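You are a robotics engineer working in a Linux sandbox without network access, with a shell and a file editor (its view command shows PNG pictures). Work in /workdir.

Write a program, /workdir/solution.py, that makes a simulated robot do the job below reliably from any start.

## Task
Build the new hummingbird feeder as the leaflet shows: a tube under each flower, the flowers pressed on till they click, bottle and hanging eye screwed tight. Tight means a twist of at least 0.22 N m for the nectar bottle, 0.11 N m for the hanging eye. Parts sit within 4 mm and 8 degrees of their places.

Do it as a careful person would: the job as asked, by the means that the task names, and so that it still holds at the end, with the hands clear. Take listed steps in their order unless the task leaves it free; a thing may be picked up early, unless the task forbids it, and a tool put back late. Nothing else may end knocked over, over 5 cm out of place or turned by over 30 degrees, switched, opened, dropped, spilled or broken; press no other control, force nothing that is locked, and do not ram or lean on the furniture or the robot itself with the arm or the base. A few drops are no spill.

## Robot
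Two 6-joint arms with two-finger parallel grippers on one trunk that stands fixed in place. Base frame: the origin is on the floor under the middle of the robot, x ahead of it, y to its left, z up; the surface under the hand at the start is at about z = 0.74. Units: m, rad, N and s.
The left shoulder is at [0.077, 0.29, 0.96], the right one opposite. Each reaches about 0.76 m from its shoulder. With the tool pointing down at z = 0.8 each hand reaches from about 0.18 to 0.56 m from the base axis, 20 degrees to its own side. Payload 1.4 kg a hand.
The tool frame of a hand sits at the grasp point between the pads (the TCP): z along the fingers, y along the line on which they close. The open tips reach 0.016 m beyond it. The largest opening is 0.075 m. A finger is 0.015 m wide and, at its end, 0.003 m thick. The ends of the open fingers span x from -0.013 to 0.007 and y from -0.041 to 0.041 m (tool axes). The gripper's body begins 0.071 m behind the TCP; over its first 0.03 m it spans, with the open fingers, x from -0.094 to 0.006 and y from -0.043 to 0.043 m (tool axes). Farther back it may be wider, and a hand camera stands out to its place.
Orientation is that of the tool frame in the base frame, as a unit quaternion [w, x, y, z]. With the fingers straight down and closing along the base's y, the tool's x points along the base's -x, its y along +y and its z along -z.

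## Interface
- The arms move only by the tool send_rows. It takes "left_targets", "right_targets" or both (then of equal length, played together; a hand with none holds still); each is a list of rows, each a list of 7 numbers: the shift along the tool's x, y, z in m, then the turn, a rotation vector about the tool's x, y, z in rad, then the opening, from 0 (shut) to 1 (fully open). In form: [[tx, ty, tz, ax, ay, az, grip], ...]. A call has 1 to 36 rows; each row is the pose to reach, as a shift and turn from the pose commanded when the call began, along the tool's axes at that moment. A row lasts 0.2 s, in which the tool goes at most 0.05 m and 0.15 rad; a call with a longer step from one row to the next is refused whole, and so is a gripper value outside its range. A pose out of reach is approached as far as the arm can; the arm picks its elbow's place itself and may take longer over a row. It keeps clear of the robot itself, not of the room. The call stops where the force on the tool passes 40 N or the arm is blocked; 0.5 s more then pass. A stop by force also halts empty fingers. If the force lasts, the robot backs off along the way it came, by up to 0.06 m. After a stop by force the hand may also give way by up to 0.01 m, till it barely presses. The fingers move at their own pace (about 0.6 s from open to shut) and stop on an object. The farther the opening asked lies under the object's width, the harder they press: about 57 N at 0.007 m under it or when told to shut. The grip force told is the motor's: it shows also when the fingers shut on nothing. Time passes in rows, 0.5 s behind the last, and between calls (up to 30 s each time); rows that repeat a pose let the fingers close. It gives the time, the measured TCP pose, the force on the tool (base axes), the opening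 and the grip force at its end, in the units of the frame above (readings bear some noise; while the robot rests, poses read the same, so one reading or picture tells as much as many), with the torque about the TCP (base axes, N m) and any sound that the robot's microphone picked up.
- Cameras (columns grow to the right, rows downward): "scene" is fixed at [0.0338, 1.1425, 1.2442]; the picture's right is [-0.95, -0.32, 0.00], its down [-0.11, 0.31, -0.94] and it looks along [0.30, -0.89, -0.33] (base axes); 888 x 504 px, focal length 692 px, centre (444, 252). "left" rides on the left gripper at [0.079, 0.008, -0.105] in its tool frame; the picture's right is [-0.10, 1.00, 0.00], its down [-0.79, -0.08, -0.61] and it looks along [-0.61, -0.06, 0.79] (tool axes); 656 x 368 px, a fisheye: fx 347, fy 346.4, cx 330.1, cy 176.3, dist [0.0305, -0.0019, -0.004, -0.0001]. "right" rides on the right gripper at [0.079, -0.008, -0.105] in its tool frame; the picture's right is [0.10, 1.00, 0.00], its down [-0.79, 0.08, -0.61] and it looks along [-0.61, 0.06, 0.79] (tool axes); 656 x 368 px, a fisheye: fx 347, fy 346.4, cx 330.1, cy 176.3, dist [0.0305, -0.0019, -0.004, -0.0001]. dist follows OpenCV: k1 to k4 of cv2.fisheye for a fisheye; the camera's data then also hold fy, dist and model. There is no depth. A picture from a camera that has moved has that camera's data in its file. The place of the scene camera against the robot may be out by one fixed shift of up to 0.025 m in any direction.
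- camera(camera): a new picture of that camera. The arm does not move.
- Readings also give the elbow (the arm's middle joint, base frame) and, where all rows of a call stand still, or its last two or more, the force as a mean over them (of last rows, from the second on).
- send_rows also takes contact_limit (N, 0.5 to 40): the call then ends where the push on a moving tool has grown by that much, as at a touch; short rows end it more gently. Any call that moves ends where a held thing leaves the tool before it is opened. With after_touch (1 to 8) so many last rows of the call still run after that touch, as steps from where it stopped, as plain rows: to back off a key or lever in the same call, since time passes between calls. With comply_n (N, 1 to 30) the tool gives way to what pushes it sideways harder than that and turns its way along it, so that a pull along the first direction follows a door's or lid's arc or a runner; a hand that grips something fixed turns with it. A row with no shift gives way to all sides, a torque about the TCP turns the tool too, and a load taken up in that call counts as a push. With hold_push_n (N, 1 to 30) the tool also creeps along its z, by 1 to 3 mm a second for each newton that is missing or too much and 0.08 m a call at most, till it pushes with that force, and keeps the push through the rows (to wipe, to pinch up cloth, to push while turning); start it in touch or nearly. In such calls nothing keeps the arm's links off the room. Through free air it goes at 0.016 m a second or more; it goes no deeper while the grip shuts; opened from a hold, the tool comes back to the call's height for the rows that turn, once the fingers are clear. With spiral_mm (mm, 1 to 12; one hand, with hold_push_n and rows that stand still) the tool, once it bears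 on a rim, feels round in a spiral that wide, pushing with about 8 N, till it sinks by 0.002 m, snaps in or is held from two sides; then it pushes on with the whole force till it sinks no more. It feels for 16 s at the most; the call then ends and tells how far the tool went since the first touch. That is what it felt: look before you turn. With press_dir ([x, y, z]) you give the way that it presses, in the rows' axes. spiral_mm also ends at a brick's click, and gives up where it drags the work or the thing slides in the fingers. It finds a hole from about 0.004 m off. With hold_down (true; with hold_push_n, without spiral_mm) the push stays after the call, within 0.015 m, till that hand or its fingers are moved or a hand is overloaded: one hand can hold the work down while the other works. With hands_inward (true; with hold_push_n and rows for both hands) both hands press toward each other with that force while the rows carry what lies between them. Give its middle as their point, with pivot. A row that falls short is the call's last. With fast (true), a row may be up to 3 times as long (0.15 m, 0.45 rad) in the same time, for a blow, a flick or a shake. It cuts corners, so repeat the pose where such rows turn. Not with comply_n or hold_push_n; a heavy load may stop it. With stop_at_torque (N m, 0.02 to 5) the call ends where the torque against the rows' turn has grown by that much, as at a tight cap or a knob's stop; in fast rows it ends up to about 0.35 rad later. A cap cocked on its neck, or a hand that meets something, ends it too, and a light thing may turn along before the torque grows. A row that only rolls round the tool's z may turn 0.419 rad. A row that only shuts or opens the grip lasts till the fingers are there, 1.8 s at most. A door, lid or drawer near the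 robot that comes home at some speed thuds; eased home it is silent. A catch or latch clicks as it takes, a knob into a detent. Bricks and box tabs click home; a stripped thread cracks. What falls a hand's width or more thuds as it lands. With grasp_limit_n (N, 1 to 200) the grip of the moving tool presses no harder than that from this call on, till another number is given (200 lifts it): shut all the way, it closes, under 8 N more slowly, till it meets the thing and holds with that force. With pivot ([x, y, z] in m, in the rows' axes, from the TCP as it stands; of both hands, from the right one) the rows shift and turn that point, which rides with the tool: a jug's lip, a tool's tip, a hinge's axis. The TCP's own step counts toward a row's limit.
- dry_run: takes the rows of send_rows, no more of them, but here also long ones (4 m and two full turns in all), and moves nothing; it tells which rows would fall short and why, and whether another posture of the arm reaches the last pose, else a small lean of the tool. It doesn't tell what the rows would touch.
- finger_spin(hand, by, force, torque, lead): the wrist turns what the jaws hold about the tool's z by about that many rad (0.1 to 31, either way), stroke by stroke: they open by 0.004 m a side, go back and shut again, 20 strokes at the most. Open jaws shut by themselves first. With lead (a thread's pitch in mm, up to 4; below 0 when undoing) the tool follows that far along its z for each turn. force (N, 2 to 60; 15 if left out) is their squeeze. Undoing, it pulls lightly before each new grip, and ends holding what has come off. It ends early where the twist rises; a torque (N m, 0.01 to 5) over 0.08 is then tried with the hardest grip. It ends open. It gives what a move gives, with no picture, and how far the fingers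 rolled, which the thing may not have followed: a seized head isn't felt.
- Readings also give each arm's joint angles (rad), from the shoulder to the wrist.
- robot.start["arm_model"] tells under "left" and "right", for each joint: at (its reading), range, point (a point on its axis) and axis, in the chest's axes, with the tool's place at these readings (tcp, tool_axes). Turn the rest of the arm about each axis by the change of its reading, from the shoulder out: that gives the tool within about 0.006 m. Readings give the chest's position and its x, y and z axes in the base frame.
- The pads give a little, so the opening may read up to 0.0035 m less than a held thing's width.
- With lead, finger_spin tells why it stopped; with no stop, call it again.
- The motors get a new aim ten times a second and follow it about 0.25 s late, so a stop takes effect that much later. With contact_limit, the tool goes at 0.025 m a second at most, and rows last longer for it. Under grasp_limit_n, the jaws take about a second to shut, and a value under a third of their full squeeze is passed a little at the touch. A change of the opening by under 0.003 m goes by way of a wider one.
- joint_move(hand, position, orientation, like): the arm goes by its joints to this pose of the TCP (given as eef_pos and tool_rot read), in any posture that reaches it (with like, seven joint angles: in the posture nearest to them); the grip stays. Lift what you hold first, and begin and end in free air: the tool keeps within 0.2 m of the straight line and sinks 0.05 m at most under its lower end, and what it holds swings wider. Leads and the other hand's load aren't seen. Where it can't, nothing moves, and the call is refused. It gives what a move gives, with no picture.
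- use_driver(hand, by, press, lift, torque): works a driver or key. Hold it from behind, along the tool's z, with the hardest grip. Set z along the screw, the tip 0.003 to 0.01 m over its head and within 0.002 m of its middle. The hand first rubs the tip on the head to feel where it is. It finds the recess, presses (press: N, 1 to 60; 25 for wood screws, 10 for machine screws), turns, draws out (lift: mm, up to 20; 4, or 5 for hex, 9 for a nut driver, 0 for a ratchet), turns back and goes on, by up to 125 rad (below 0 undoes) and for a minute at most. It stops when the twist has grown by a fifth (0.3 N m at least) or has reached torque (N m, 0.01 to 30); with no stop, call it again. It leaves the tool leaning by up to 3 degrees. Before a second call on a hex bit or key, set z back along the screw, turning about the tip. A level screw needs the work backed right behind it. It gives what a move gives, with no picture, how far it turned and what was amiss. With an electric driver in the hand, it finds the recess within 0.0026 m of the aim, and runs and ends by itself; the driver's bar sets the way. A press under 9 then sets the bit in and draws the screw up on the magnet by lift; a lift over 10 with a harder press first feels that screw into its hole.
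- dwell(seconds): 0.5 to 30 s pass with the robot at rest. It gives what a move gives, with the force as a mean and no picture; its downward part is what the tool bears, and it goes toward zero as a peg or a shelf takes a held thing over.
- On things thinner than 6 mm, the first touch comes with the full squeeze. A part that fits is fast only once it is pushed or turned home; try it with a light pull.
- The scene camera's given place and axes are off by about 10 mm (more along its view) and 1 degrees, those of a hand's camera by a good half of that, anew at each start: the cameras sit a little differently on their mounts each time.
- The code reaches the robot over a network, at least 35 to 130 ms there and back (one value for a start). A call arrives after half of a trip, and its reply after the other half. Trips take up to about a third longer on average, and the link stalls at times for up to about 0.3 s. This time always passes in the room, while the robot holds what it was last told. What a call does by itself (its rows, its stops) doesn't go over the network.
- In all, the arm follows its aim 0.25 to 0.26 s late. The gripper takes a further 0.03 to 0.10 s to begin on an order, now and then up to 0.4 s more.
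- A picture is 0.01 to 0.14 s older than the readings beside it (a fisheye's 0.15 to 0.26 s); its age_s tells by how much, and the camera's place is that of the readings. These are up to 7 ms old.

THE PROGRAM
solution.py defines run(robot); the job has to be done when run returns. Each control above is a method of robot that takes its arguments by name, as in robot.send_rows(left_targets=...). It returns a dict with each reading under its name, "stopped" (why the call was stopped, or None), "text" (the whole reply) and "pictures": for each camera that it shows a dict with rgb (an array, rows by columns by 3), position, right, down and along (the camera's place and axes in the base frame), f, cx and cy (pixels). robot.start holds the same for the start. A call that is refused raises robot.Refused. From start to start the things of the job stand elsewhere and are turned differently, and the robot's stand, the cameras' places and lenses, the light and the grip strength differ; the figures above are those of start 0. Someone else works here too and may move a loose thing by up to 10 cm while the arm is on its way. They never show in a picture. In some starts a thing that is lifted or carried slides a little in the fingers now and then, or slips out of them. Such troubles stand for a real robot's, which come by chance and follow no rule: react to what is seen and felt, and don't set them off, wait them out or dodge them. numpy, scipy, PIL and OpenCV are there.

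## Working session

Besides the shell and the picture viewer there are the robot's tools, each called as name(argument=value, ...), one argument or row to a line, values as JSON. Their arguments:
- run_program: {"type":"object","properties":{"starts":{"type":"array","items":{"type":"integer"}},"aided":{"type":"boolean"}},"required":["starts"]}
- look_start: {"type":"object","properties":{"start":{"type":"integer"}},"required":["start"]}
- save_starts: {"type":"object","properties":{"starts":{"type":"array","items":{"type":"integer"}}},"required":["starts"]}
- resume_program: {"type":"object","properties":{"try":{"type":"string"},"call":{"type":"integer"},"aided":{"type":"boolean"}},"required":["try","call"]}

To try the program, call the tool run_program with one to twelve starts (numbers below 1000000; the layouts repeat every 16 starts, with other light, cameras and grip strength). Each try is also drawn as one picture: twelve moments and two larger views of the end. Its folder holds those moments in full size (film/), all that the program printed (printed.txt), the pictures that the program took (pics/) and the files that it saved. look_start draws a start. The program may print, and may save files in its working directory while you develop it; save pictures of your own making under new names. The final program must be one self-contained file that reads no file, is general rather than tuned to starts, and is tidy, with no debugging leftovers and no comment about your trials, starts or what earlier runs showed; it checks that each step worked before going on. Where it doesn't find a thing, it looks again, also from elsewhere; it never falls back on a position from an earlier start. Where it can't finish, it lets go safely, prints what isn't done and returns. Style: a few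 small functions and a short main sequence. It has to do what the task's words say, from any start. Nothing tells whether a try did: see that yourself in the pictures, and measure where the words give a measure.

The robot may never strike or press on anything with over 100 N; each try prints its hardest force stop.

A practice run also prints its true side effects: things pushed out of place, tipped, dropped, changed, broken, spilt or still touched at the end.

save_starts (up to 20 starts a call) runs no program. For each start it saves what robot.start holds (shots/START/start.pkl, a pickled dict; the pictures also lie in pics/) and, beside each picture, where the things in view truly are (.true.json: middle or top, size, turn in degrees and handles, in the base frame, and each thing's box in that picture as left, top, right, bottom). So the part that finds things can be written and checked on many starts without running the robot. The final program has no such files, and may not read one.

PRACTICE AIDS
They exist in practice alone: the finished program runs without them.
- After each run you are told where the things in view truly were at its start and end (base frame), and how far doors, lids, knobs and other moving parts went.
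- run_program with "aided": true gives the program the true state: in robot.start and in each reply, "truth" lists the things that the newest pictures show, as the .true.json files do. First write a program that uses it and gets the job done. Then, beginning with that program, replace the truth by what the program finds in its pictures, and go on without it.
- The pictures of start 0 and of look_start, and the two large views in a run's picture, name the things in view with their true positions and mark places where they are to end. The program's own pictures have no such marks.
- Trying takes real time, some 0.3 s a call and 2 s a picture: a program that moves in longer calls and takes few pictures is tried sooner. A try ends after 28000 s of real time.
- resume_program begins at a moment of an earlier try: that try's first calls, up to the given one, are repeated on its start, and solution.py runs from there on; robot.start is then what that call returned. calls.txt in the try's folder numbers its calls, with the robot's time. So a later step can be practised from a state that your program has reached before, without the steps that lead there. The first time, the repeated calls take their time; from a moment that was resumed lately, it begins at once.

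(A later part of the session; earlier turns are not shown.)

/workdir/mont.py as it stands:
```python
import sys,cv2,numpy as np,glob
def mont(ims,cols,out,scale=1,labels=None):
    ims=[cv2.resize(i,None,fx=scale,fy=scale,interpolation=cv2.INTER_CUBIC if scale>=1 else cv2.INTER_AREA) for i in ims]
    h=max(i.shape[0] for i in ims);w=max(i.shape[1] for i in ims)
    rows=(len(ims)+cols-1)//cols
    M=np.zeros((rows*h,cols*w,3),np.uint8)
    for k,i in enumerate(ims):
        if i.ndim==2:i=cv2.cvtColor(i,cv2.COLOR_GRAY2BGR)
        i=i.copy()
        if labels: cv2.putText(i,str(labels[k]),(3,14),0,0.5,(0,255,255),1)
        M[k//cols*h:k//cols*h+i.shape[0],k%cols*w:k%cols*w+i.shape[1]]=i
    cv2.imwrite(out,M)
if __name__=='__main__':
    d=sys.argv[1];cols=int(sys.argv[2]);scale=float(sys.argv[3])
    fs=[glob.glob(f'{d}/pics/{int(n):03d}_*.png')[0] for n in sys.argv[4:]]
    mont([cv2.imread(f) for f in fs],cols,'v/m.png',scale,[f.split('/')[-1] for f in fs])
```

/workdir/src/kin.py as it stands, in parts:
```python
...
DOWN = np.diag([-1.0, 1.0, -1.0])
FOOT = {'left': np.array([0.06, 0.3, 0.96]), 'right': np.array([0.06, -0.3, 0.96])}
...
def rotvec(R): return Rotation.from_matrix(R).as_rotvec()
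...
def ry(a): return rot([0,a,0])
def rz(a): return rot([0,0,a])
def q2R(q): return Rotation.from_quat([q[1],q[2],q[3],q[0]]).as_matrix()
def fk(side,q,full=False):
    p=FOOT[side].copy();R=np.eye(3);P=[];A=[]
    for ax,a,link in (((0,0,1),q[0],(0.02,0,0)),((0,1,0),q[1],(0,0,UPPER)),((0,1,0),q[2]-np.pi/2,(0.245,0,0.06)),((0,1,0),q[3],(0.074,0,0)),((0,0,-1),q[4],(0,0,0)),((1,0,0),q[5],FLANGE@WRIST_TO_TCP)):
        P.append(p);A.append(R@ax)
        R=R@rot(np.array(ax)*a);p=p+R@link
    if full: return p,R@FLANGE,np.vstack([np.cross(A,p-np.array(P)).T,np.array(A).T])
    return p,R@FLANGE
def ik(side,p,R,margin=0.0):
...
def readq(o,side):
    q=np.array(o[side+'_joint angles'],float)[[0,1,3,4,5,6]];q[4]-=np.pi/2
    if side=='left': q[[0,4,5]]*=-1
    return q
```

```bash
cd /workdir && cat > t2.py <<'E'
import sys;sys.path.insert(0,'src')
from kin import *
import pickle
np.set_printoptions(precision=2,suppress=True,linewidth=160)
for st in (0,1):
  L=pickle.load(open(f'runs/003_start{st}/log.pkl','rb'))[1:]
  E=[];T=[];W=[]
  for i,(tag,side,qc,o) in enumerate(L):
    q=readq(o,side);J=fk(side,q,True)[2];w=np.r_[o[side+'_wrist_force'],o[side+'_ft_torque']]
    E.append(np.r_[qc-q,1]);T.append(J.T@w);W.append(w)
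  E=np.array(E);T=np.array(T);W=np.array(W)
  for Y in (T,W):
    A=np.linalg.lstsq(E,Y,rcond=None)[0];print(A.T,(Y-E@A).std(0))
print(fk('right',L[0][2],True)[2],L[0][2])
E
python3 t2.py
cat > solution.py <<'E'
import sys;sys.path.insert(0,'/workdir/src')
from kin import *
import pickle,time
np.set_printoptions(precision=4,suppress=True,linewidth=160)
LOG=[]
class Arm:
    def __init__(s,robot,side):
        s.r=robot;s.side=side;s.q=readq(robot.start,side);s.g=1.
    def play(s,qs,tag='',**kw):
        p0,R0=fk(s.side,s.q);rows=[]
        for q in qs:
            p,R=fk(s.side,q);rows.append([*(R0.T@(p-p0)),*rotvec(R0.T@R),s.g])
        o=s.r.send_rows(**{s.side+'_targets':rows},**kw);s.q=np.array(qs[-1]);s.m=readq(o,s.side)
        LOG.append((tag,s.side,s.q.copy(),{k:v for k,v in o.items() if k!='truth'},np.array(qs)));return o
    def go(s,q,tag=''):
        n=int(abs(q-s.q).max()/0.06)+1
        return s.play([s.q+(q-s.q)*(i+1)/n for i in range(n)],tag)
def run(robot):
    R=Arm(robot,'right')
    q0=ik('right',[0.42,-0.12,0.88],rz(0.45)@DOWN)
    R.go(q0,'go')
    D=np.array([.008,-.022,.014,.018,.016,.014])
    R.go(R.m,'c')
    for n in (1,2,4):
      for a in (0.8,1.0,1.15,1.3,1.45,1.6,1.8,2.0,2.3,2.6):
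        if n>1 and a>2: continue
        for sg in (1,1,-1,-1):
            R.play([R.m+sg*a*D]*n+[R.m],(n,a,sg))
    pickle.dump(LOG,open('log.pkl','wb'))
E
```

```text
[[-30.49  -2.78  -5.41   1.88   1.39  -1.15   0.  ]
 [  1.4   -1.83 -28.8   -8.77  -5.25   0.29  -0.05]
 [ -3.28  23.5  -43.86 -15.98 -10.97   4.54  -0.12]
 [ -4.21  26.45 -26.45 -13.11  -8.51   4.86  -0.09]
 [ 11.86   0.83   1.48  -0.66  -2.69   1.3   -0.  ]
 [ -3.61  -0.26  -0.63  -0.13  -0.36  -2.85  -0.  ]] [0.23 0.28 0.44 0.32 0.09 0.03]
[[ 49.66 -89.06 115.19  35.48  29.79 -11.3    0.36]
 [-60.19 -53.51  43.75  21.81  17.69 -17.55   0.22]
 [ -5.67  27.75  49.68   5.9    6.55   3.57   0.04]
 [  0.86   0.35   1.15   1.27   2.06   0.     0.  ]
 [ -0.05   0.14   0.03  -2.52   1.18  -0.01   0.  ]
 [  0.33  -0.14   0.05   0.32   0.43   2.33   0.  ]] [1.24 0.85 0.56 0.03 0.03 0.02]
[[-19.88  -0.54   4.38  -5.48  -2.89   2.96   0.06]
 [ -1.16   1.69 -31.78  -4.64  -0.1   -0.6    0.04]
 [  2.11  27.87 -48.5  -15.19  -2.07  -1.71   0.07]
 [  4.24  28.98 -29.93 -15.01  -2.93  -1.31   0.06]
 [ 10.03   0.63  -1.61   1.55  -1.4   -0.61  -0.02]
 [ -3.31  -0.31   0.24  -0.85  -0.49  -2.12   0.  ]] [0.23 0.28 0.45 0.33 0.09 0.04]
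[[  15.23 -100.02  113.84   50.76   11.53    4.8    -0.27]
 [ -52.77  -54.49   69.63    8.69   -2.54    2.92    0.02]
 [  11.64   22.1    54.09   -6.64   -3.45    0.75   -0.07]
 [  -1.2    -0.3     0.63    1.83    2.29    0.22   -0.  ]
 [  -0.04    0.18   -0.38   -1.92    0.74   -0.06    0.  ]
 [   1.11    0.17    0.29    0.17    0.12    2.13    0.  ]] [1.37 0.77 0.56 0.02 0.02 0.02]
[[-0.18 -0.07 -0.25 -0.22  0.07 -0.02]
 [ 0.36 -0.04 -0.12 -0.11 -0.15  0.04]
 [ 0.   -0.38 -0.21  0.04 -0.    0.  ]
 [ 0.   -0.45 -0.45 -0.45 -0.9  -0.  ]
 [ 0.    0.9   0.9   0.9  -0.45 -0.  ]
 [ 1.    0.    0.    0.    0.   -1.  ]] [0.46 0.73 1.22 1.19 0.   0.01]
```

run_program(
  starts=[0],
  aided=true,
)

```text
start 0: the program ran to its end; ended at 132 s after 106 calls; force stops 0; side effects: none; picture: runs/004_start0/film.png
truly, at the start (base frame, m): feeder basin middle [0.439, -0.072, 0.773], turned 168.0 degrees; feeder cover middle [0.691, 0.164, 0.751], turned 6.0 degrees; feed tube middle [0.37, 0.402, 0.756], turned 128.0 degrees; feeder perch middle [0.36, -0.263, 0.765], turned -90.0 degrees; feed tube middle [0.281, 0.132, 0.756], turned 107.0 degrees; feeder perch middle [0.36, -0.309, 0.765], turned -90.0 degrees; feed tube middle [0.269, 0.03, 0.756], turned 160.0 degrees; feeder perch middle [0.36, -0.355, 0.765], turned -90.0 degrees; feed tube middle [0.335, 0.379, 0.756], turned -86.0 degrees; feeder perch middle [0.36, -0.401, 0.765], turned -90.0 degrees; feed tube middle [0.314, 0.22, 0.756], turned 134.0 degrees; feeder perch middle [0.36, -0.447, 0.765], turned -90.0 degrees; seal ring middle [0.461, 0.369, 0.743], turned 110.0 degrees; ant moat middle [0.664, 0.349, 0.753], turned -36.0 degrees; feeder flower middle [0.423, -0.361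, 0.75], turned -154.0 degrees; feeder flower middle [0.425, -0.425, 0.75], turned -89.0 degrees
truly, at the end (base frame, m): feeder basin middle [0.484, -0.041, 0.773], turned 170.0 degrees; feeder cover middle [0.691, 0.164, 0.751], turned 6.0 degrees; feed tube middle [0.37, 0.402, 0.756], turned 128.0 degrees; feeder perch middle [0.36, -0.263, 0.765], turned -90.0 degrees; feed tube middle [0.281, 0.132, 0.756], turned 107.0 degrees; feeder perch middle [0.36, -0.309, 0.765], turned -90.0 degrees; feed tube middle [0.269, 0.03, 0.756], turned 160.0 degrees; feeder perch middle [0.36, -0.355, 0.765], turned -90.0 degrees; feed tube middle [0.335, 0.379, 0.756], turned -86.0 degrees; feeder perch middle [0.36, -0.401, 0.765], turned -90.0 degrees; feed tube middle [0.314, 0.22, 0.756], turned 134.0 degrees; feeder perch middle [0.36, -0.447, 0.765], turned -90.0 degrees; seal ring middle [0.461, 0.369, 0.743], turned 110.0 degrees; ant moat middle [0.664, 0.349, 0.753], turned -36.0 degrees; feeder flower middle [0.423, -0.361, 0.75], turned -154.0 degrees; feeder flower middle [0.425, -0.425, 0.75], turned -89.0 degrees
```

```bash
cd /workdir && cat >> src/kin.py <<'E'
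def fused(o,side):
    q=readq(o,side);p,R,J=fk(side,q,True)
    r=np.r_[np.array(o[side+'_eef_pos'])-p,rotvec(q2R(o[side+'_tool_rot'])@R.T)]
    w=np.array([1/0.00007]*3+[1/0.0008]*3)
    return q+np.linalg.lstsq(np.vstack([J*w[:,None],np.eye(6)/0.0005]),np.r_[r*w,np.zeros(6)],rcond=None)[0]
E
cat > t3.py <<'E'
import sys;sys.path.insert(0,'src')
from kin import *
import pickle
np.set_printoptions(precision=1,suppress=True,linewidth=200,formatter={'float':lambda x:'%4.1f'%x})
L=pickle.load(open(f'runs/004_start0/log.pkl','rb'))
Q=[fused(l[3],'right') for l in L]
for i in range(2,len(L),4):
    print(L[i][0][:2],*[(Q[k]-Q[k-1])*1000*L[k][0][2]*[1,-1,1,1,1,1] for k in range(i,i+4)])
E
python3 t3.py
```

```text
(1, 0.8) [ 1.2  0.1 -0.3  1.8 -0.1 -0.2] [ 1.4 -0.1  0.2  0.0  0.2 -0.2] [ 0.8  0.2  0.0  0.2  0.5 -0.4] [ 1.0 -0.3  0.4  0.1 -0.4  0.4]
(1, 1.0) [-0.7  0.3  0.2  0.3 -0.0 -0.2] [ 1.1  0.2  4.9 -0.0  0.2  0.3] [-0.3  0.2  0.1  0.3  0.1 -0.1] [ 0.2 -0.1 -0.4  1.7 -0.2  0.1]
(1, 1.15) [ 0.1 -0.0  0.2  0.5 -0.2  0.0] [ 0.1 -0.4 -0.8  2.8 -0.2  0.0] [ 0.6 -0.1 -0.4  1.7 -0.2  1.6] [-0.1 -0.1 -0.2 -0.1  0.0 -0.0]
(1, 1.3) [-0.5  0.4 -0.3  3.2 -0.4 -0.1] [-0.3  0.3  0.2  2.3 -0.0 -0.1] [ 0.9  0.5 -0.7  1.5 -0.4  0.4] [-0.9  0.4  0.8 -0.8  0.3  0.9]
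(1, 1.45) [ 0.3  0.6  0.4  4.0  0.4  1.3] [ 0.9 -0.2 -0.8  4.9  0.1  1.7] [-0.3 -0.3 -0.9  2.9  0.5  1.9] [ 1.0  0.4  0.2  0.8 -0.1  1.0]
(1, 1.6) [ 0.1 -0.1  1.3  1.6  2.0  2.7] [ 0.8  0.2  0.7  2.7  1.5  2.3] [ 0.5  0.2  0.6  2.6 -0.2  1.6] [-0.6 -0.0 -0.6  1.7  1.7  3.0]
(1, 1.8) [ 1.4  0.0  0.2  4.3  3.0  4.4] [ 0.8  0.0 -0.4  5.1  1.9  3.0] [ 2.9  0.9  0.3  6.8  3.1  3.1] [ 1.4  2.2 -0.4  5.2  1.6  3.8]
(1, 2.0) [ 1.5  0.3 12.3  1.4  2.9  3.9] [ 0.5  0.3  4.3  1.8  3.8  3.5] [ 0.6  2.6 -0.5  7.2  3.5  2.2] [-1.1  0.1  0.6  3.4  2.0  2.9]
(1, 2.3) [ 5.6  1.1  7.6  7.1  6.0  8.5] [ 5.5  4.1  9.5  7.0  6.8  6.7] [-0.3 -0.4 -1.7 13.9  5.5  5.6] [-0.3  3.6  0.9  2.8  5.0  2.6]
(1, 2.6) [ 3.0  4.0 12.1  9.7  6.9  8.4] [ 3.3 11.3 23.4  6.7  6.5  6.6] [ 4.3  5.2 -0.0 11.9  7.9 10.2] [ 2.4  9.3  5.6  6.1  6.2  4.9]
(2, 0.8) [-0.6 -0.7 -1.1  3.9 -0.8 -0.2] [-0.1  0.6  1.1  0.4 -0.1 -0.1] [ 0.2 -0.1  0.0  0.4  0.3  0.1] [ 0.0 -0.7 -1.6  1.7 -0.0  0.0]
(2, 1.0) [ 4.1 -0.5 -1.4  5.3  0.6  0.6] [ 0.5  1.0  3.2 -0.1 -0.1 -0.4] [ 0.5  0.2 -0.2  2.9  0.2  0.2] [ 0.2 -0.0  0.1  2.0 -0.2  0.1]
(2, 1.15) [ 0.5 -0.7 -1.4  3.8  0.2  0.2] [ 1.3 -0.5 -1.0  6.2  0.3  3.0] [-0.3  3.8  0.1  1.8  0.8 -0.1] [ 0.9 -0.3 -0.2  1.6  0.1  0.2]
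(2, 1.3) [ 0.1 -0.2 -0.1  6.8  3.2  6.2] [ 0.0  0.6  0.6  5.6  4.2  4.6] [-0.7 -0.3 -0.5  4.5  3.7  7.2] [-0.6  1.1  0.7  5.8  3.9  3.2]
(2, 1.45) [ 3.5  0.5  6.5  6.6  3.4  8.6] [ 2.7  1.1 12.4  5.6  4.2  6.8] [-1.7  3.5 -0.0  5.1  4.2  2.8] [-0.1  4.9  0.6  5.9  3.2  3.5]
(2, 1.6) [ 4.1  0.7 14.6  5.5  3.6  3.5] [ 3.0  2.2 15.5  4.6  3.8  7.6] [-0.8  9.8  0.8  9.7  4.3  4.5] [-0.7 13.1  7.3  6.6  4.6  3.5]
(2, 1.8) [ 6.6  1.8 12.7  7.8  8.5 14.5] [ 5.2  5.7 16.5  8.9  7.4 11.9] [-1.7 12.8  1.8 12.6  7.2  7.0] [ 1.1 12.1  2.7 10.7  8.8  8.8]
(2, 2.0) [ 6.5 13.3 20.9 11.5  9.4  8.5] [ 5.3  4.6 15.1  9.9 10.8 11.9] [-0.8 22.6  7.3 15.4  8.0 10.1] [-0.2 16.0  2.8 15.9 10.0  3.6]
(4, 0.8) [ 3.6 -0.9  5.5  0.4 -0.4  3.7] [ 1.4  0.4  6.7 -0.4  0.8  0.5] [ 0.1  0.2 -0.1  7.1  0.6  0.1] [-0.3 -1.0  0.0  6.1  0.3 -0.2]
(4, 1.0) [ 3.1 -0.4  8.6  4.3  1.4 -0.3] [ 4.4  0.2  9.7  4.3  0.1  1.2] [ 1.6 -0.6 -1.3  9.6  1.5  0.4] [ 0.2  0.3  0.2  9.6 -0.2 -0.1]
(4, 1.15) [ 1.8  0.6  5.1  3.9  3.0  2.5] [ 5.0  0.2  5.5  5.9  3.8  5.1] [-0.2 -0.3 -2.3  7.6  0.1 -0.1] [ 0.4  0.2 -0.5  4.6 -0.5  0.1]
(4, 1.3) [ 1.5  0.6  8.6  8.0  3.3  1.8] [ 2.1  0.2  4.3  9.6  3.8  4.7] [-1.3  0.4 -1.7  8.9  3.9  1.5] [ 0.1  3.8  2.1  8.5  5.2  1.0]
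(4, 1.45) [ 2.6 -0.3  5.3 11.7  2.9  4.3] [ 1.9  4.2 12.4 10.8  7.0  5.5] [ 0.8  5.0 -0.1 12.1  2.8  3.2] [-0.9  3.2  0.5 13.4  7.4  6.6]
(4, 1.6) [ 2.3  0.9 10.5 11.5 10.1  8.4] [ 6.0  1.7 11.1 10.6  9.5  9.8] [-1.6  6.9  0.0 16.0 10.1  4.6] [ 0.5  6.9 -0.4 20.4  9.8  6.7]
(4, 1.8) [ 5.2 11.2 21.6 10.7  9.5  9.4] [ 5.4 13.7 28.2  8.4 12.2 13.0] [-0.8 12.0 -0.3 21.2 11.4  6.4] [-0.0 15.4  1.6 18.0  7.8  6.4]
(4, 2.0) [ 7.4 13.4 17.2 15.2 13.1 16.3] [ 7.5 15.6 17.0 13.4 12.4 15.9] [ 1.2 16.1  4.0 20.5 13.6  8.5] [ 2.7 20.9  8.0 16.5 14.2 10.7]
```

```bash
cd /workdir && python3 -c "
import pickle
L=pickle.load(open(f'runs/004_start0/log.pkl','rb'))
for l in L[::9]: print(l[3]['t'],l[3]['right_eef_pos'],[k for k in l[3] if 'sound' in k or 'heard' in k])
print(set(k for l in L for k in l[3]))
"; ls runs/004_start0/film; python3 -c "
import cv2;print(cv2.imread('/workdir/runs/004_start0/film.png').shape)"
```

```text
4.0 [0.4118, -0.1254, 0.8862] []
12.5 [0.4097, -0.1246, 0.8854] []
21.3 [0.4076, -0.1261, 0.886] []
30.0 [0.4047, -0.1269, 0.8861] []
38.8 [0.3984, -0.1264, 0.8783] []
48.2 [0.3907, -0.1297, 0.8718] []
58.9 [0.3867, -0.1297, 0.8712] []
69.5 [0.3697, -0.1322, 0.8621] []
80.2 [0.3522, -0.1315, 0.8393] []
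94.2 [0.3474, -0.1279, 0.8266] []
108.5 [0.3347, -0.131, 0.8228] []
122.7 [0.3118, -0.1397, 0.8156] []
{'left_wrist_force', 'right_wrist_force', 'right_ft_torque', 'right_width', 'right_tool_rot', 'left_grip_force', 'chest axes', 'left_ft_torque', 'right_elbow', 'chest position', 'right_eef_pos', 'pictures', 'right_grip_force', 'right_joint angles', 't', 'left_tool_rot', 'left_eef_pos', 'left_joint angles', 'left_width', 'text', "right joints allow a turn about the tool's z of", 'left_elbow', 'stopped'}
00_0s.png
01_12s.png
02_23s.png
03_35s.png
04_46s.png
05_58s.png
06_69s.png
07_81s.png
08_94s.png
09_107s.png
10_119s.png
11_132s.png
(1000, 1280, 3)
```

View /workdir/runs/004_start0/film.png

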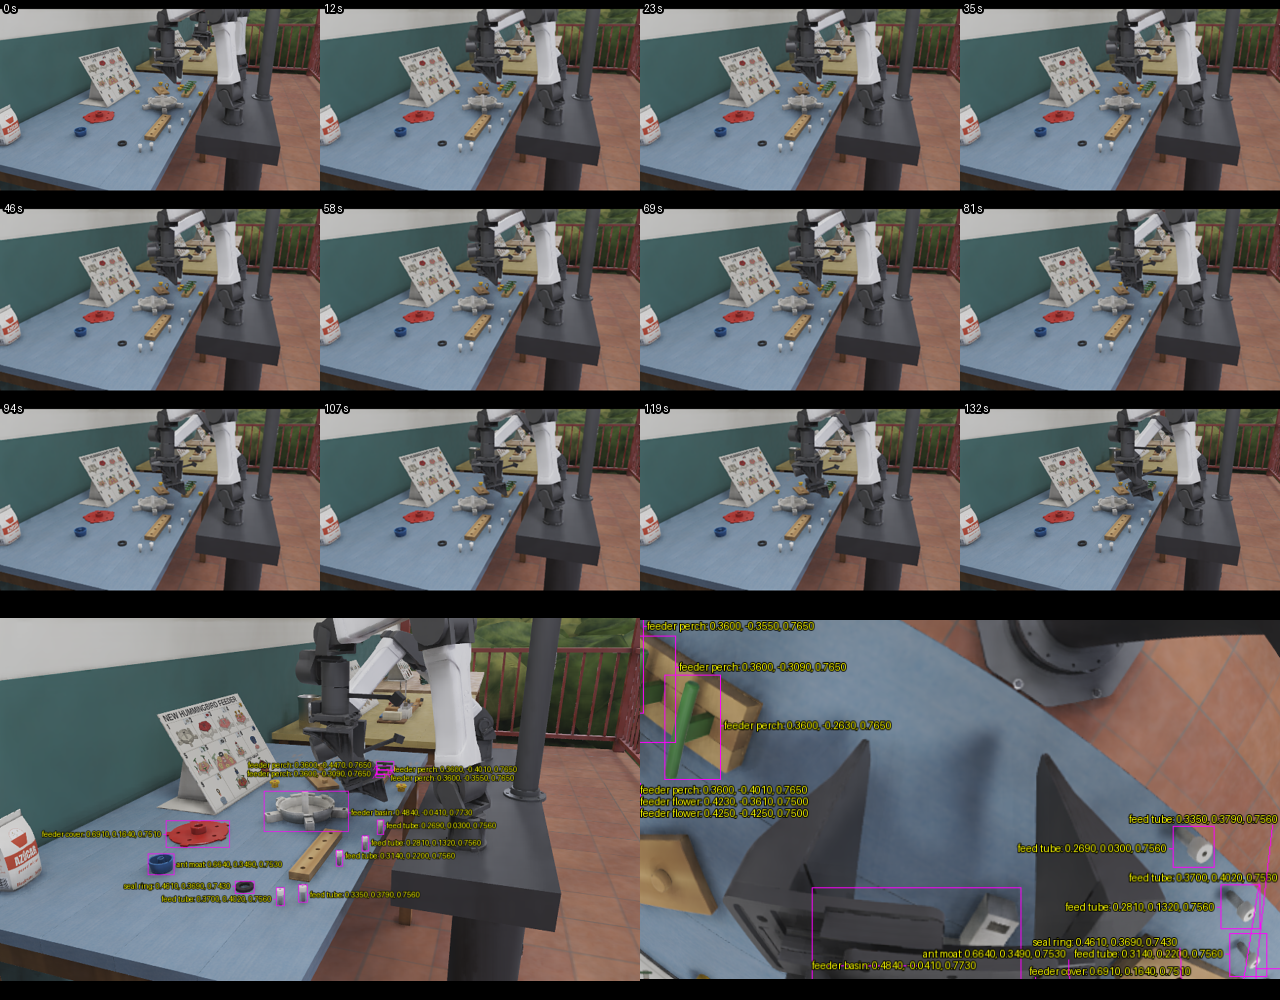

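```bash
cd /workdir
cat > src/cam0.py <<'E'
import numpy as np,cv2
K=np.array([[347.,0,330.1],[0,346.4,176.3],[0,0,1]]);D=np.array([0.0305,-0.0019,-0.004,-0.0001])
def rays(uv):
    m=(np.atleast_2d(uv)-K[:2,2])/[K[0,0],K[1,1]];d=np.maximum(np.linalg.norm(m,axis=1),1e-9);t=d.copy()
    for _ in range(8): t=d/(1+D[0]*t**2+D[1]*t**4+D[2]*t**6+D[3]*t**8)
    return np.c_[m*(np.sin(t)/d)[:,None],np.cos(t)]
def proj(P):
    P=np.atleast_2d(P);r=np.maximum(np.hypot(P[:,0],P[:,1]),1e-9);t=np.arctan2(r,P[:,2]);d=t*(1+D[0]*t**2+D[1]*t**4+D[2]*t**6+D[3]*t**8)
    return P[:,:2]*(d/r)[:,None]*[K[0,0],K[1,1]]+K[:2,2]
def onplane(c,uv,z):
    d=rays(uv)@np.array([c['right'],c['down'],c['along']]);return c['position']+d*((z-c['position'][2])/d[:,2:])
E
python3 -c "
from mont import *
mont([cv2.imread(f'shots/8/pics/000_{s}.png') for s in ('left','right')],2,'v/m.png',1)"
```

```text
(no output)
```

View /workdir/v/m.png

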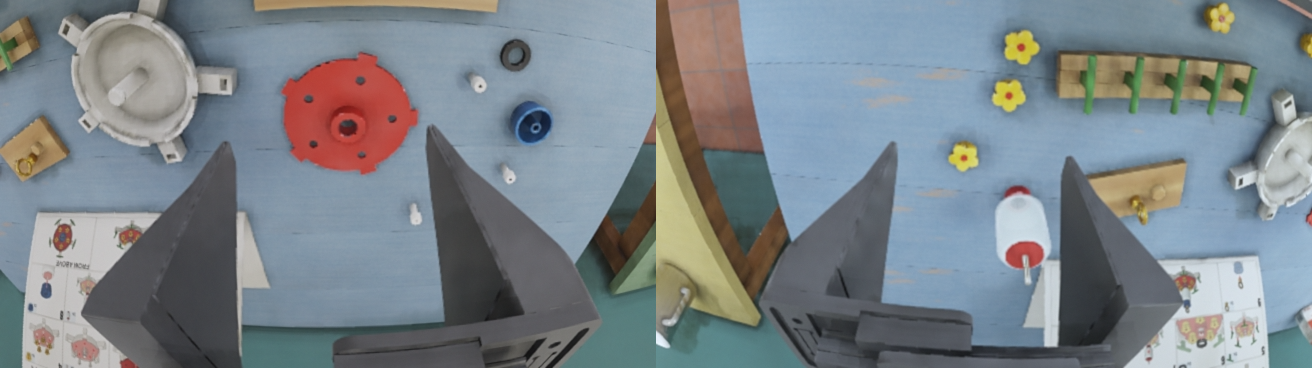

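```bash
cd /workdir && python3 - <<'E'
import sys;sys.path.insert(0,'src')
from cam0 import *
import pickle,json
d=pickle.load(open('shots/8/start.pkl','rb'));c=d['pictures']['right']
print(onplane(c,np.array([[361,196],[486,203],[308,157],[353,96],[366,47],[400,260],[600,257]]),0.75).round(3))
print([(t['name'],t['centre']) for t in json.load(open('shots/8/pics/000_scene.true.json'))['things'] if 'perch' in t['name'] or 'flower' in t['name']])
E
cat > solution.py <<'E'
import sys;sys.path.insert(0,'/workdir/src')
from kin import *
from cam0 import *
import pickle,time
LOG=[]
class Arm:
    def __init__(s,robot,side):
        s.r=robot;s.side=side;s.q=readq(robot.start,side);s.g=1.;s.o=robot.start
    def play(s,qs,**kw):
        p0,R0=fk(s.side,s.q);rows=[]
        for q in qs:
            p,R=fk(s.side,q);rows.append([*(R0.T@(p-p0)),*rotvec(R0.T@R),s.g])
        s.o=s.r.send_rows(**{s.side+'_targets':rows},**kw);s.q=np.array(qs[-1])
    def go(s,p,R):
        q=ik(s.side,p,R);p0,R0=fk(s.side,s.q)
        n=int(abs(q-s.q).max()/0.09)+2;qs=[]
        for i in range(n):
            t=(i+1)/n;qq=ik(s.side,p0+(p-p0)*t,fk(s.side,s.q+(q-s.q)*t)[1]);qs.append(qq if qq is not None else s.q+(q-s.q)*t)
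        for i in range(0,n,30): s.play(qs[i:i+30]+[qs[i:i+30][-1]]*2)
    def pic(s,tag):
        o=s.r.camera(camera=s.side);LOG.append(dict(tag=tag,side=s.side,cam=o['pictures'][s.side],qc=s.q.copy(),o={k:v for k,v in s.o.items() if k not in('pictures',)},truth=o.get('truth')))
def run(robot):
    rng=np.random.default_rng(0)
    c=robot.start['pictures']['right'];bot,eye,fl=onplane(c,np.array([[361,196],[486,203],[353,96]]),0.75)
    view=np.array([0.079,0,-0.105]);view/=np.linalg.norm(view)
    for side,things in (('left',[('basin',[0.355,0.036,0.775],0.84),('cover',[0.421,0.268,0.745],0.80),('tube',[0.367,0.399,0.756],0.805),('ring',[0.34,0.448,0.745],0.805),('moat',[0.418,0.484,0.755],0.805)]),
                        ('right',[('perch',[0.31,-0.27,0.77],0.82),('flower',fl,0.795),('eye',eye+[0,0,0.02],0.83),('bottle',bot+[0,0,0.05],0.93),('basin',[0.355,0.036,0.775],0.84)])):
        A=Arm(robot,side);home=fk(side,A.q)
        for g in (1,0.6,0.2,0,1):
            A.g=g;A.play([A.q]*4);A.pic('fingers')
        for name,P,zmin in things:
            P=np.array(P);az=np.arctan2(*(P-FOOT[side])[[1,0]])
            first=True
            for yaw,tilt,extra in ((0,0,0),(-0.9,0.25,0.03),(-0.5,-0.45,0.04),(0,0.5,0.0),(0.5,-0.3,0.09),(1.0,0.1,0.02)):
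                R=rz(az+yaw)@ry(-tilt)@DOWN;v=R@view
                p=P+v*((zmin-P[2])/v[2]+extra)
                if name=='bottle' and tilt>0.4: p=P+v*0.1+[0,0,0.02]
                if ik(side,p,R,0.02) is None: print('skip',name,yaw);continue
                if side=='right' and name!='bottle' and np.linalg.norm((p+R@[-0.04,0,-0.04]-bot)[:2])<0.11: print('near',name);continue
                if first or name=='bottle':
                    p0,R0=fk(side,A.q)
                    for pp,RR in ((p0,R0),(p,R)):
                        pp=np.r_[pp[:2],max(pp[2],0.93 if side=='right' else 0.86)]
                        if ik(side,pp,RR) is not None: A.go(pp,RR)
                first=False
                A.go(p,R);A.pic(name)
        A.go(np.array([0.3,0.4 if side=='left' else -0.2,0.95]),DOWN)
    pickle.dump(LOG,open('log.pkl','wb'))
E
```

```text
[[ 0.465 -0.365  0.75 ]
 [ 0.464 -0.202  0.75 ]
 [ 0.416 -0.43   0.75 ]
 [ 0.34  -0.39   0.75 ]
 [ 0.29  -0.384  0.75 ]
 [ 0.577 -0.292  0.75 ]
 [ 0.576  0.097  0.75 ]]
[('feeder perch', [0.269, -0.136, 0.765]), ('feeder perch', [0.276, -0.181, 0.765]), ('feeder perch', [0.283, -0.227, 0.765]), ('feeder perch', [0.29, -0.272, 0.765]), ('feeder perch', [0.297, -0.318, 0.765]), ('feeder flower', [0.206, -0.184, 0.75]), ('feeder flower', [0.192, -0.024, 0.75])]
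```

run_program(
  starts=[8],
  aided=true,
)

```text
start 8: the program ran to its end; ended at 260 s after 150 calls; force stops 1, the hardest at 40 N; side effects: none; picture: runs/005_start8/film.png
truly, at the start (base frame, m): feeder basin middle [0.355, 0.036, 0.773], turned -81.0 degrees; feeder cover middle [0.421, 0.268, 0.751], turned 2.0 degrees; feed tube middle [0.198, 0.375, 0.756], turned 166.0 degrees; feeder perch middle [0.269, -0.136, 0.765], turned -81.0 degrees; feed tube middle [0.217, 0.248, 0.756], turned -156.0 degrees; feeder perch middle [0.276, -0.181, 0.765], turned -81.0 degrees; feed tube middle [0.489, 0.468, 0.756], turned 94.0 degrees; feeder perch middle [0.283, -0.227, 0.765], turned -81.0 degrees; feed tube middle [0.556, 0.353, 0.756], turned 153.0 degrees; feeder perch middle [0.29, -0.272, 0.765], turned -81.0 degrees; feed tube middle [0.367, 0.399, 0.756], turned 171.0 degrees; feeder perch middle [0.297, -0.318, 0.765], turned -81.0 degrees; seal ring middle [0.34, 0.448, 0.743], turned 84.0 degrees; ant moat middle [0.418, 0.484, 0.753], turned 98.0 degrees; feeder flower middle [0.206, -0.184, 0.75], turned 132.0 degrees; feeder flower middle [0.192, -0.024, 0.75], turned 32.0 degrees
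truly, at the end (base frame, m): feeder basin middle [0.355, 0.036, 0.773], turned -81.0 degrees; feeder cover middle [0.421, 0.268, 0.751], turned 2.0 degrees; feed tube middle [0.198, 0.375, 0.756], turned 166.0 degrees; feeder perch middle [0.264, -0.12, 0.765], turned -85.0 degrees; feed tube middle [0.217, 0.248, 0.756], turned -156.0 degrees; feeder perch middle [0.269, -0.166, 0.765], turned -85.0 degrees; feed tube middle [0.489, 0.468, 0.756], turned 94.0 degrees; feeder perch middle [0.273, -0.211, 0.765], turned -85.0 degrees; feed tube middle [0.556, 0.353, 0.756], turned 153.0 degrees; feeder perch middle [0.277, -0.257, 0.765], turned -85.0 degrees; feed tube middle [0.367, 0.399, 0.756], turned 171.0 degrees; feeder perch middle [0.279, -0.302, 0.765], turned -86.0 degrees; seal ring middle [0.34, 0.448, 0.743], turned 84.0 degrees; ant moat middle [0.418, 0.484, 0.753], turned 98.0 degrees; feeder flower middle [0.206, -0.184, 0.75], turned 132.0 degrees; feeder flower middle [0.192, -0.024, 0.75], turned 32.0 degrees
skip basin -0.5
skip basin 0.5
skip moat -0.5
skip eye -0.5
skip eye 0.5
skip bottle -0.5
skip bottle 0.5
skip basin -0.5
skip basin 0.5
```

```bash
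cd /workdir && python3 - <<'E'
import sys;sys.path.insert(0,'src')
from kin import *
from mont import *
import pickle
L=pickle.load(open('runs/005_start8/log.pkl','rb'))
for i,l in enumerate(L):
    s=l['side']
    if l['tag']!='fingers' and s=='right':print(i,l['tag'],s,l['o'][s+'_eef_pos'],((l['qc']-readq(l['o'],s))*1000).round().astype(int),l['o']['stopped'])
print([(i,l['tag']) for i,l in enumerate(L) if l['side']=='left'])
I=[i for i,l in enumerate(L) if l['tag'] in('tube','ring','moat','flower','eye','perch')]
mont([L[i]['cam']['rgb'][::-1,::-1,::-1][110:290,228:428] for i in I],7,'v/m.png',1.3,I)
E
```

```text
37 perch right [0.276, -0.2769, 0.825] [  6  13  13 -17  -5  12] None
38 perch right [0.2529, -0.2077, 0.8387] [ 11 -13  13  10  16  15] None
39 perch right [0.2938, -0.2647, 0.8584] [ -6  22 -19  23 -20 -15] None
40 perch right [0.2397, -0.274, 0.8375] [  82 -711  475 -177   84 -131] None
41 perch right [0.3261, -0.3038, 0.8807] [ 152 -509  511 -294  139  -30] None
42 perch right [0.3059, -0.327, 0.8068] [  66 -483  417 -283   57 -145] None
43 flower right [0.3022, -0.3797, 0.7713] [  42 -367  343 -347    7 -173] None
44 flower right [0.327, -0.3206, 0.7771] [  65 -464  413 -348   65 -144] None
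45 flower right [0.3405, -0.391, 0.7939] [  50 -369  345 -241    2 -194] None
46 flower right [0.2517, -0.3472, 0.7812] [ -88 -395  337 -326  -99 -300] None
47 flower right [0.3184, -0.4054, 0.8482] [  50 -455  435 -305   40 -164] None
48 flower right [0.2859, -0.4237, 0.7748] [  -1 -385  310 -276  -54 -225] None
49 eye right [0.3809, -0.3136, 0.8057] [ 293 -262  209 -361   77  209] stopped in row 7 (right hand): the force on the tool passed its limit at 40 N (the readings are from after the stop); the commanded pose is now the measured one
50 eye right [0.3631, -0.2421, 0.8335] [ 350 -202  163 -331  194  263] None
51 eye right [0.301, -0.3282, 0.8346] [ 419 -207  297 -552  164  269] None
52 eye right [0.4017, -0.3678, 0.8095] [ 297 -289  262 -384   63  196] None
53 bottle right [0.3447, -0.4494, 0.8749] [ 271 -507  415 -344  -56  176] None
54 bottle right [0.3732, -0.31, 0.9022] [ 374 -364  242 -243  108  295] None
55 bottle right [0.3254, -0.4459, 0.8173] [ 313 -362  298 -358    2  211] None
56 bottle right [0.3495, -0.5528, 0.8874] [ 189 -476  445 -289 -126  -31] None
57 basin right [0.3491, -0.1299, 0.8138] [ 396  -81  -69 -142  222  243] None
58 basin right [0.2936, -0.0739, 0.848] [ 445  -13  -87 -123  331  252] None
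59 basin right [0.2729, -0.1851, 0.8279] [ 541  -83   60 -329  334  236] None
60 basin right [0.392, -0.1677, 0.8063] [ 409 -134  -17 -166  227  229] None
[(0, 'fingers'), (1, 'fingers'), (2, 'fingers'), (3, 'fingers'), (4, 'fingers'), (5, 'basin'), (6, 'basin'), (7, 'basin'), (8, 'basin'), (9, 'cover'), (10, 'cover'), (11, 'cover'), (12, 'cover'), (13, 'cover'), (14, 'cover'), (15, 'tube'), (16, 'tube'), (17, 'tube'), (18, 'tube'), (19, 'tube'), (20, 'tube'), (21, 'ring'), (22, 'ring'), (23, 'ring'), (24, 'ring'), (25, 'ring'), (26, 'ring'), (27, 'moat'), (28, 'moat'), (29, 'moat'), (30, 'moat'), (31, 'moat')]
```

View /workdir/v/m.png

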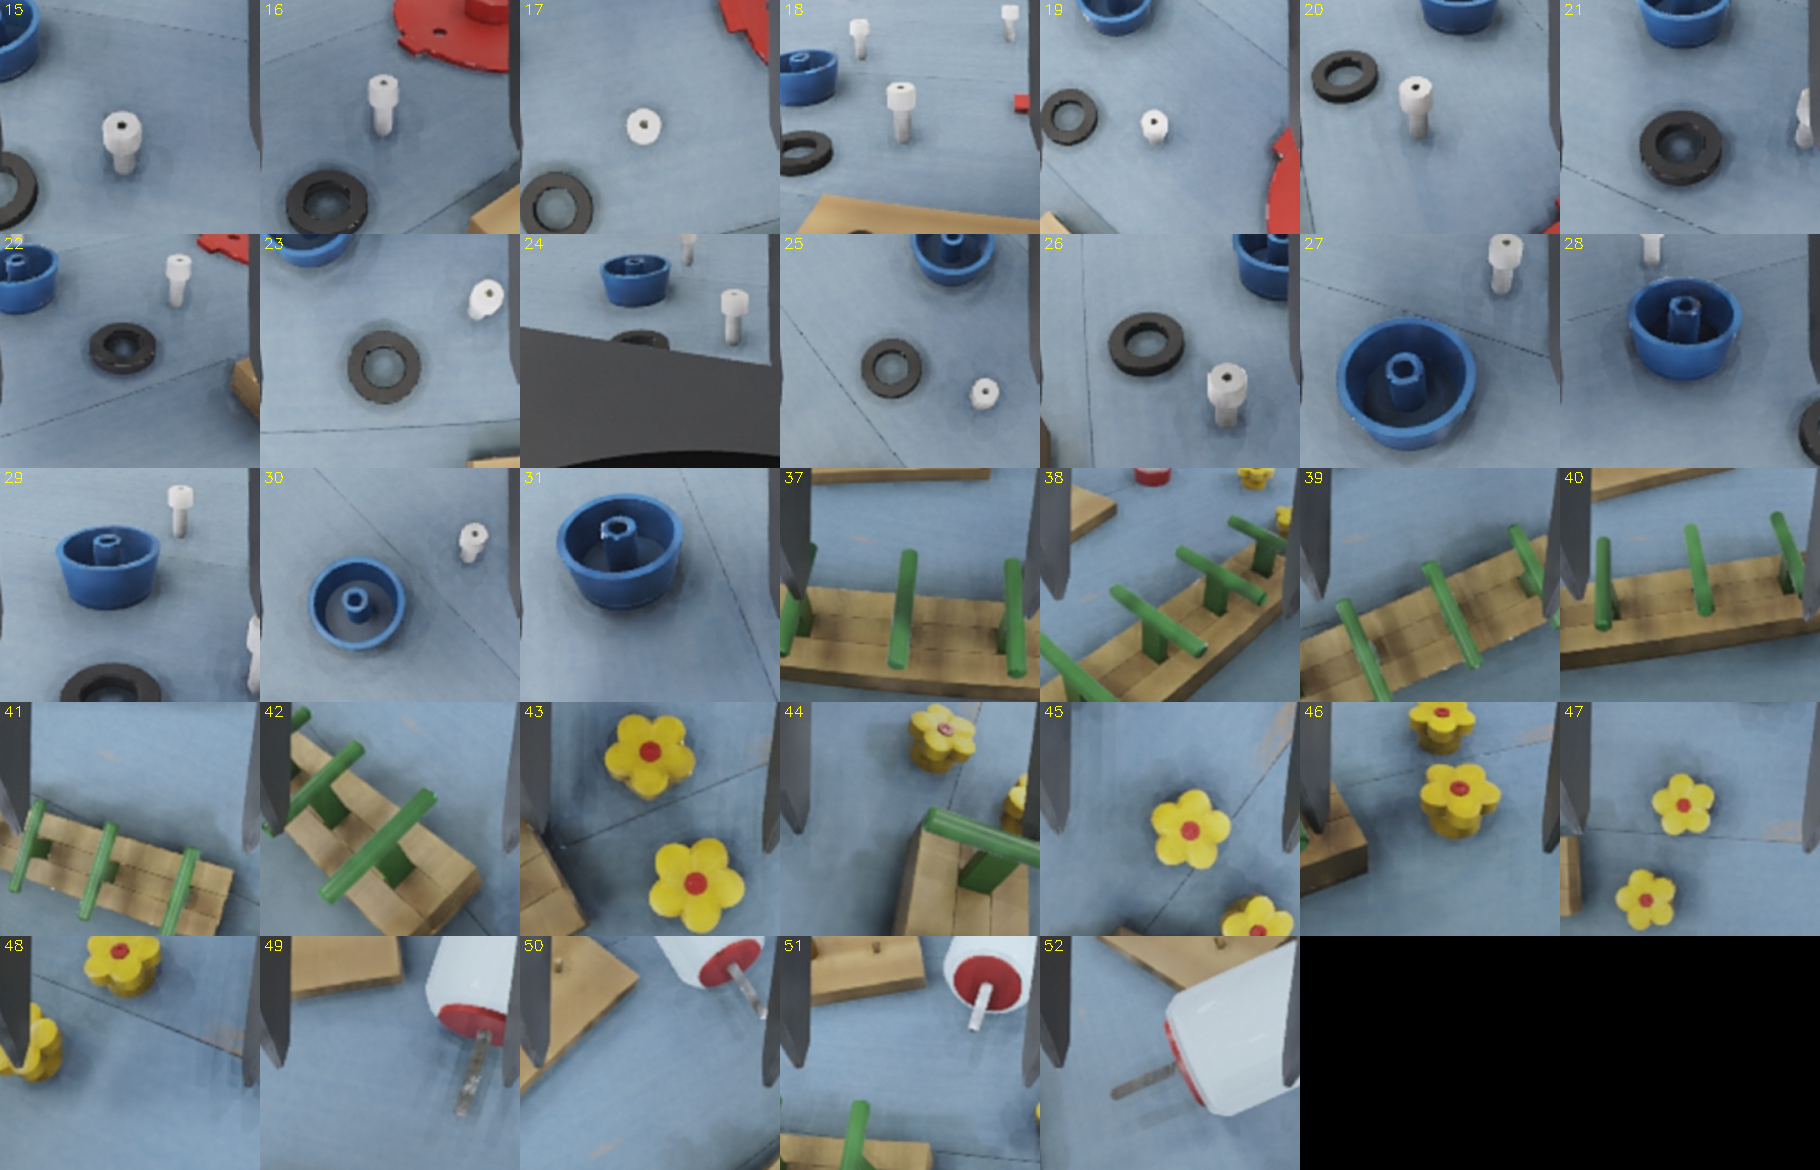

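```bash
cd /workdir && python3 - <<'E'
import sys;sys.path.insert(0,'src')
from kin import *
from mont import *
import pickle
L=pickle.load(open('runs/005_start8/log.pkl','rb'))
base=set(L[5]['o'])|set(L[37]['o'])
for i,l in enumerate(L):
    ex={k:v for k,v in l['o'].items() if k not in base}
    if ex: print(i,ex)
print([x for x in L[40]['o']['text'].split('\n') if not x.startswith(('left_','right_','chest'))],L[40]['cam']['position'],L[24]['cam']['position'])
mont([L[i]['cam']['rgb'][:,:,::-1] for i in (0,2,3,32,34,35)],3,'v/m.png',1,[0,2,3,32,34,35])
# robot plate from the scene cameras
for s,pts in ((0,[(543,350),(776,382),(543,398)]),(8,[(8,428),(357,383),(360,453)]),(6,[(555,307),(755,313),(556,351)])):
    c=pickle.load(open(f'shots/{s}/start.pkl','rb'))['pictures']['scene']
    for u,v in pts:
        d=c['along']+c['right']*(u-c['cx'])/c['f']+c['down']*(v-c['cy'])/c['f']
        print(s,[(c['position']+d*(z-c['position'][2])/d[2]).round(3) for z in (0.893,0.85)])
E
```

```text
12 {'left hand out of reach, approached as far as the arm can': "row 19 (row 19: the arm would meet the robot's body; short by 0.003 m and 0.035 rad)"}
24 {'left hand out of reach, approached as far as the arm can': "row 17 (row 17: the arm would meet the robot's body; short by 0.008 m and 0.07 rad)"}
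30 {'left hand out of reach, approached as far as the arm can': 'row 18 (row 18: joint 4 at its end (1 is at the shoulder); short by 0.006 m and 0.052 rad)'}
40 {'right hand out of reach, approached as far as the arm can': "row 10 (row 10: the arm would meet the robot's body; short by 0.005 m and 0.052 rad)"}
41 {'right hand out of reach, approached as far as the arm can': 'row 13 (row 13: joint 4 at its end (1 is at the shoulder); short by 0.011 m and 0.087 rad)'}
49 {'stops so far': '1, the hardest at 40 N', 'stopped in row 7 (right hand)': 'the force on the tool passed its limit at 40 N (the readings are from after the stop); the commanded pose is now the measured one'}
50 {'stops so far': '1, the hardest at 40 N'}
51 {'stops so far': '1, the hardest at 40 N'}
52 {'stops so far': '1, the hardest at 40 N'}
53 {'stops so far': '1, the hardest at 40 N'}
54 {'stops so far': '1, the hardest at 40 N'}
55 {'stops so far': '1, the hardest at 40 N'}
56 {'stops so far': '1, the hardest at 40 N'}
57 {'stops so far': '1, the hardest at 40 N'}
58 {'stops so far': '1, the hardest at 40 N'}
59 {'stops so far': '1, the hardest at 40 N'}
60 {'stops so far': '1, the hardest at 40 N'}
['t: 156.0', "right hand out of reach, approached as far as the arm can: row 10 (row 10: the arm would meet the robot's body; short by 0.005 m and 0.052 rad)", "right joints allow a turn about the tool's z of: [2.094, 0.0]"] [ 0.1504 -0.2818  0.9348] [0.129  0.3477 0.8782]
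0 [array([0.149, 0.468, 0.893]), array([0.163, 0.385, 0.85 ])]
0 [array([-0.084,  0.461,  0.893]), array([-0.099,  0.378,  0.85 ])]
0 [array([0.13 , 0.566, 0.893]), array([0.142, 0.495, 0.85 ])]
8 [array([-0.027, -0.515,  0.893]), array([-0.064, -0.437,  0.85 ])]
8 [array([ 0.167, -0.502,  0.893]), array([ 0.172, -0.421,  0.85 ])]
8 [array([ 0.163, -0.579,  0.893]), array([ 0.167, -0.514,  0.85 ])]
6 [array([0.167, 0.565, 0.893]), array([0.171, 0.43 , 0.85 ])]
6 [array([-0.047,  0.545,  0.893]), array([-0.082,  0.406,  0.85 ])]
6 [array([0.162, 0.7  , 0.893]), array([0.164, 0.589, 0.85 ])]
```

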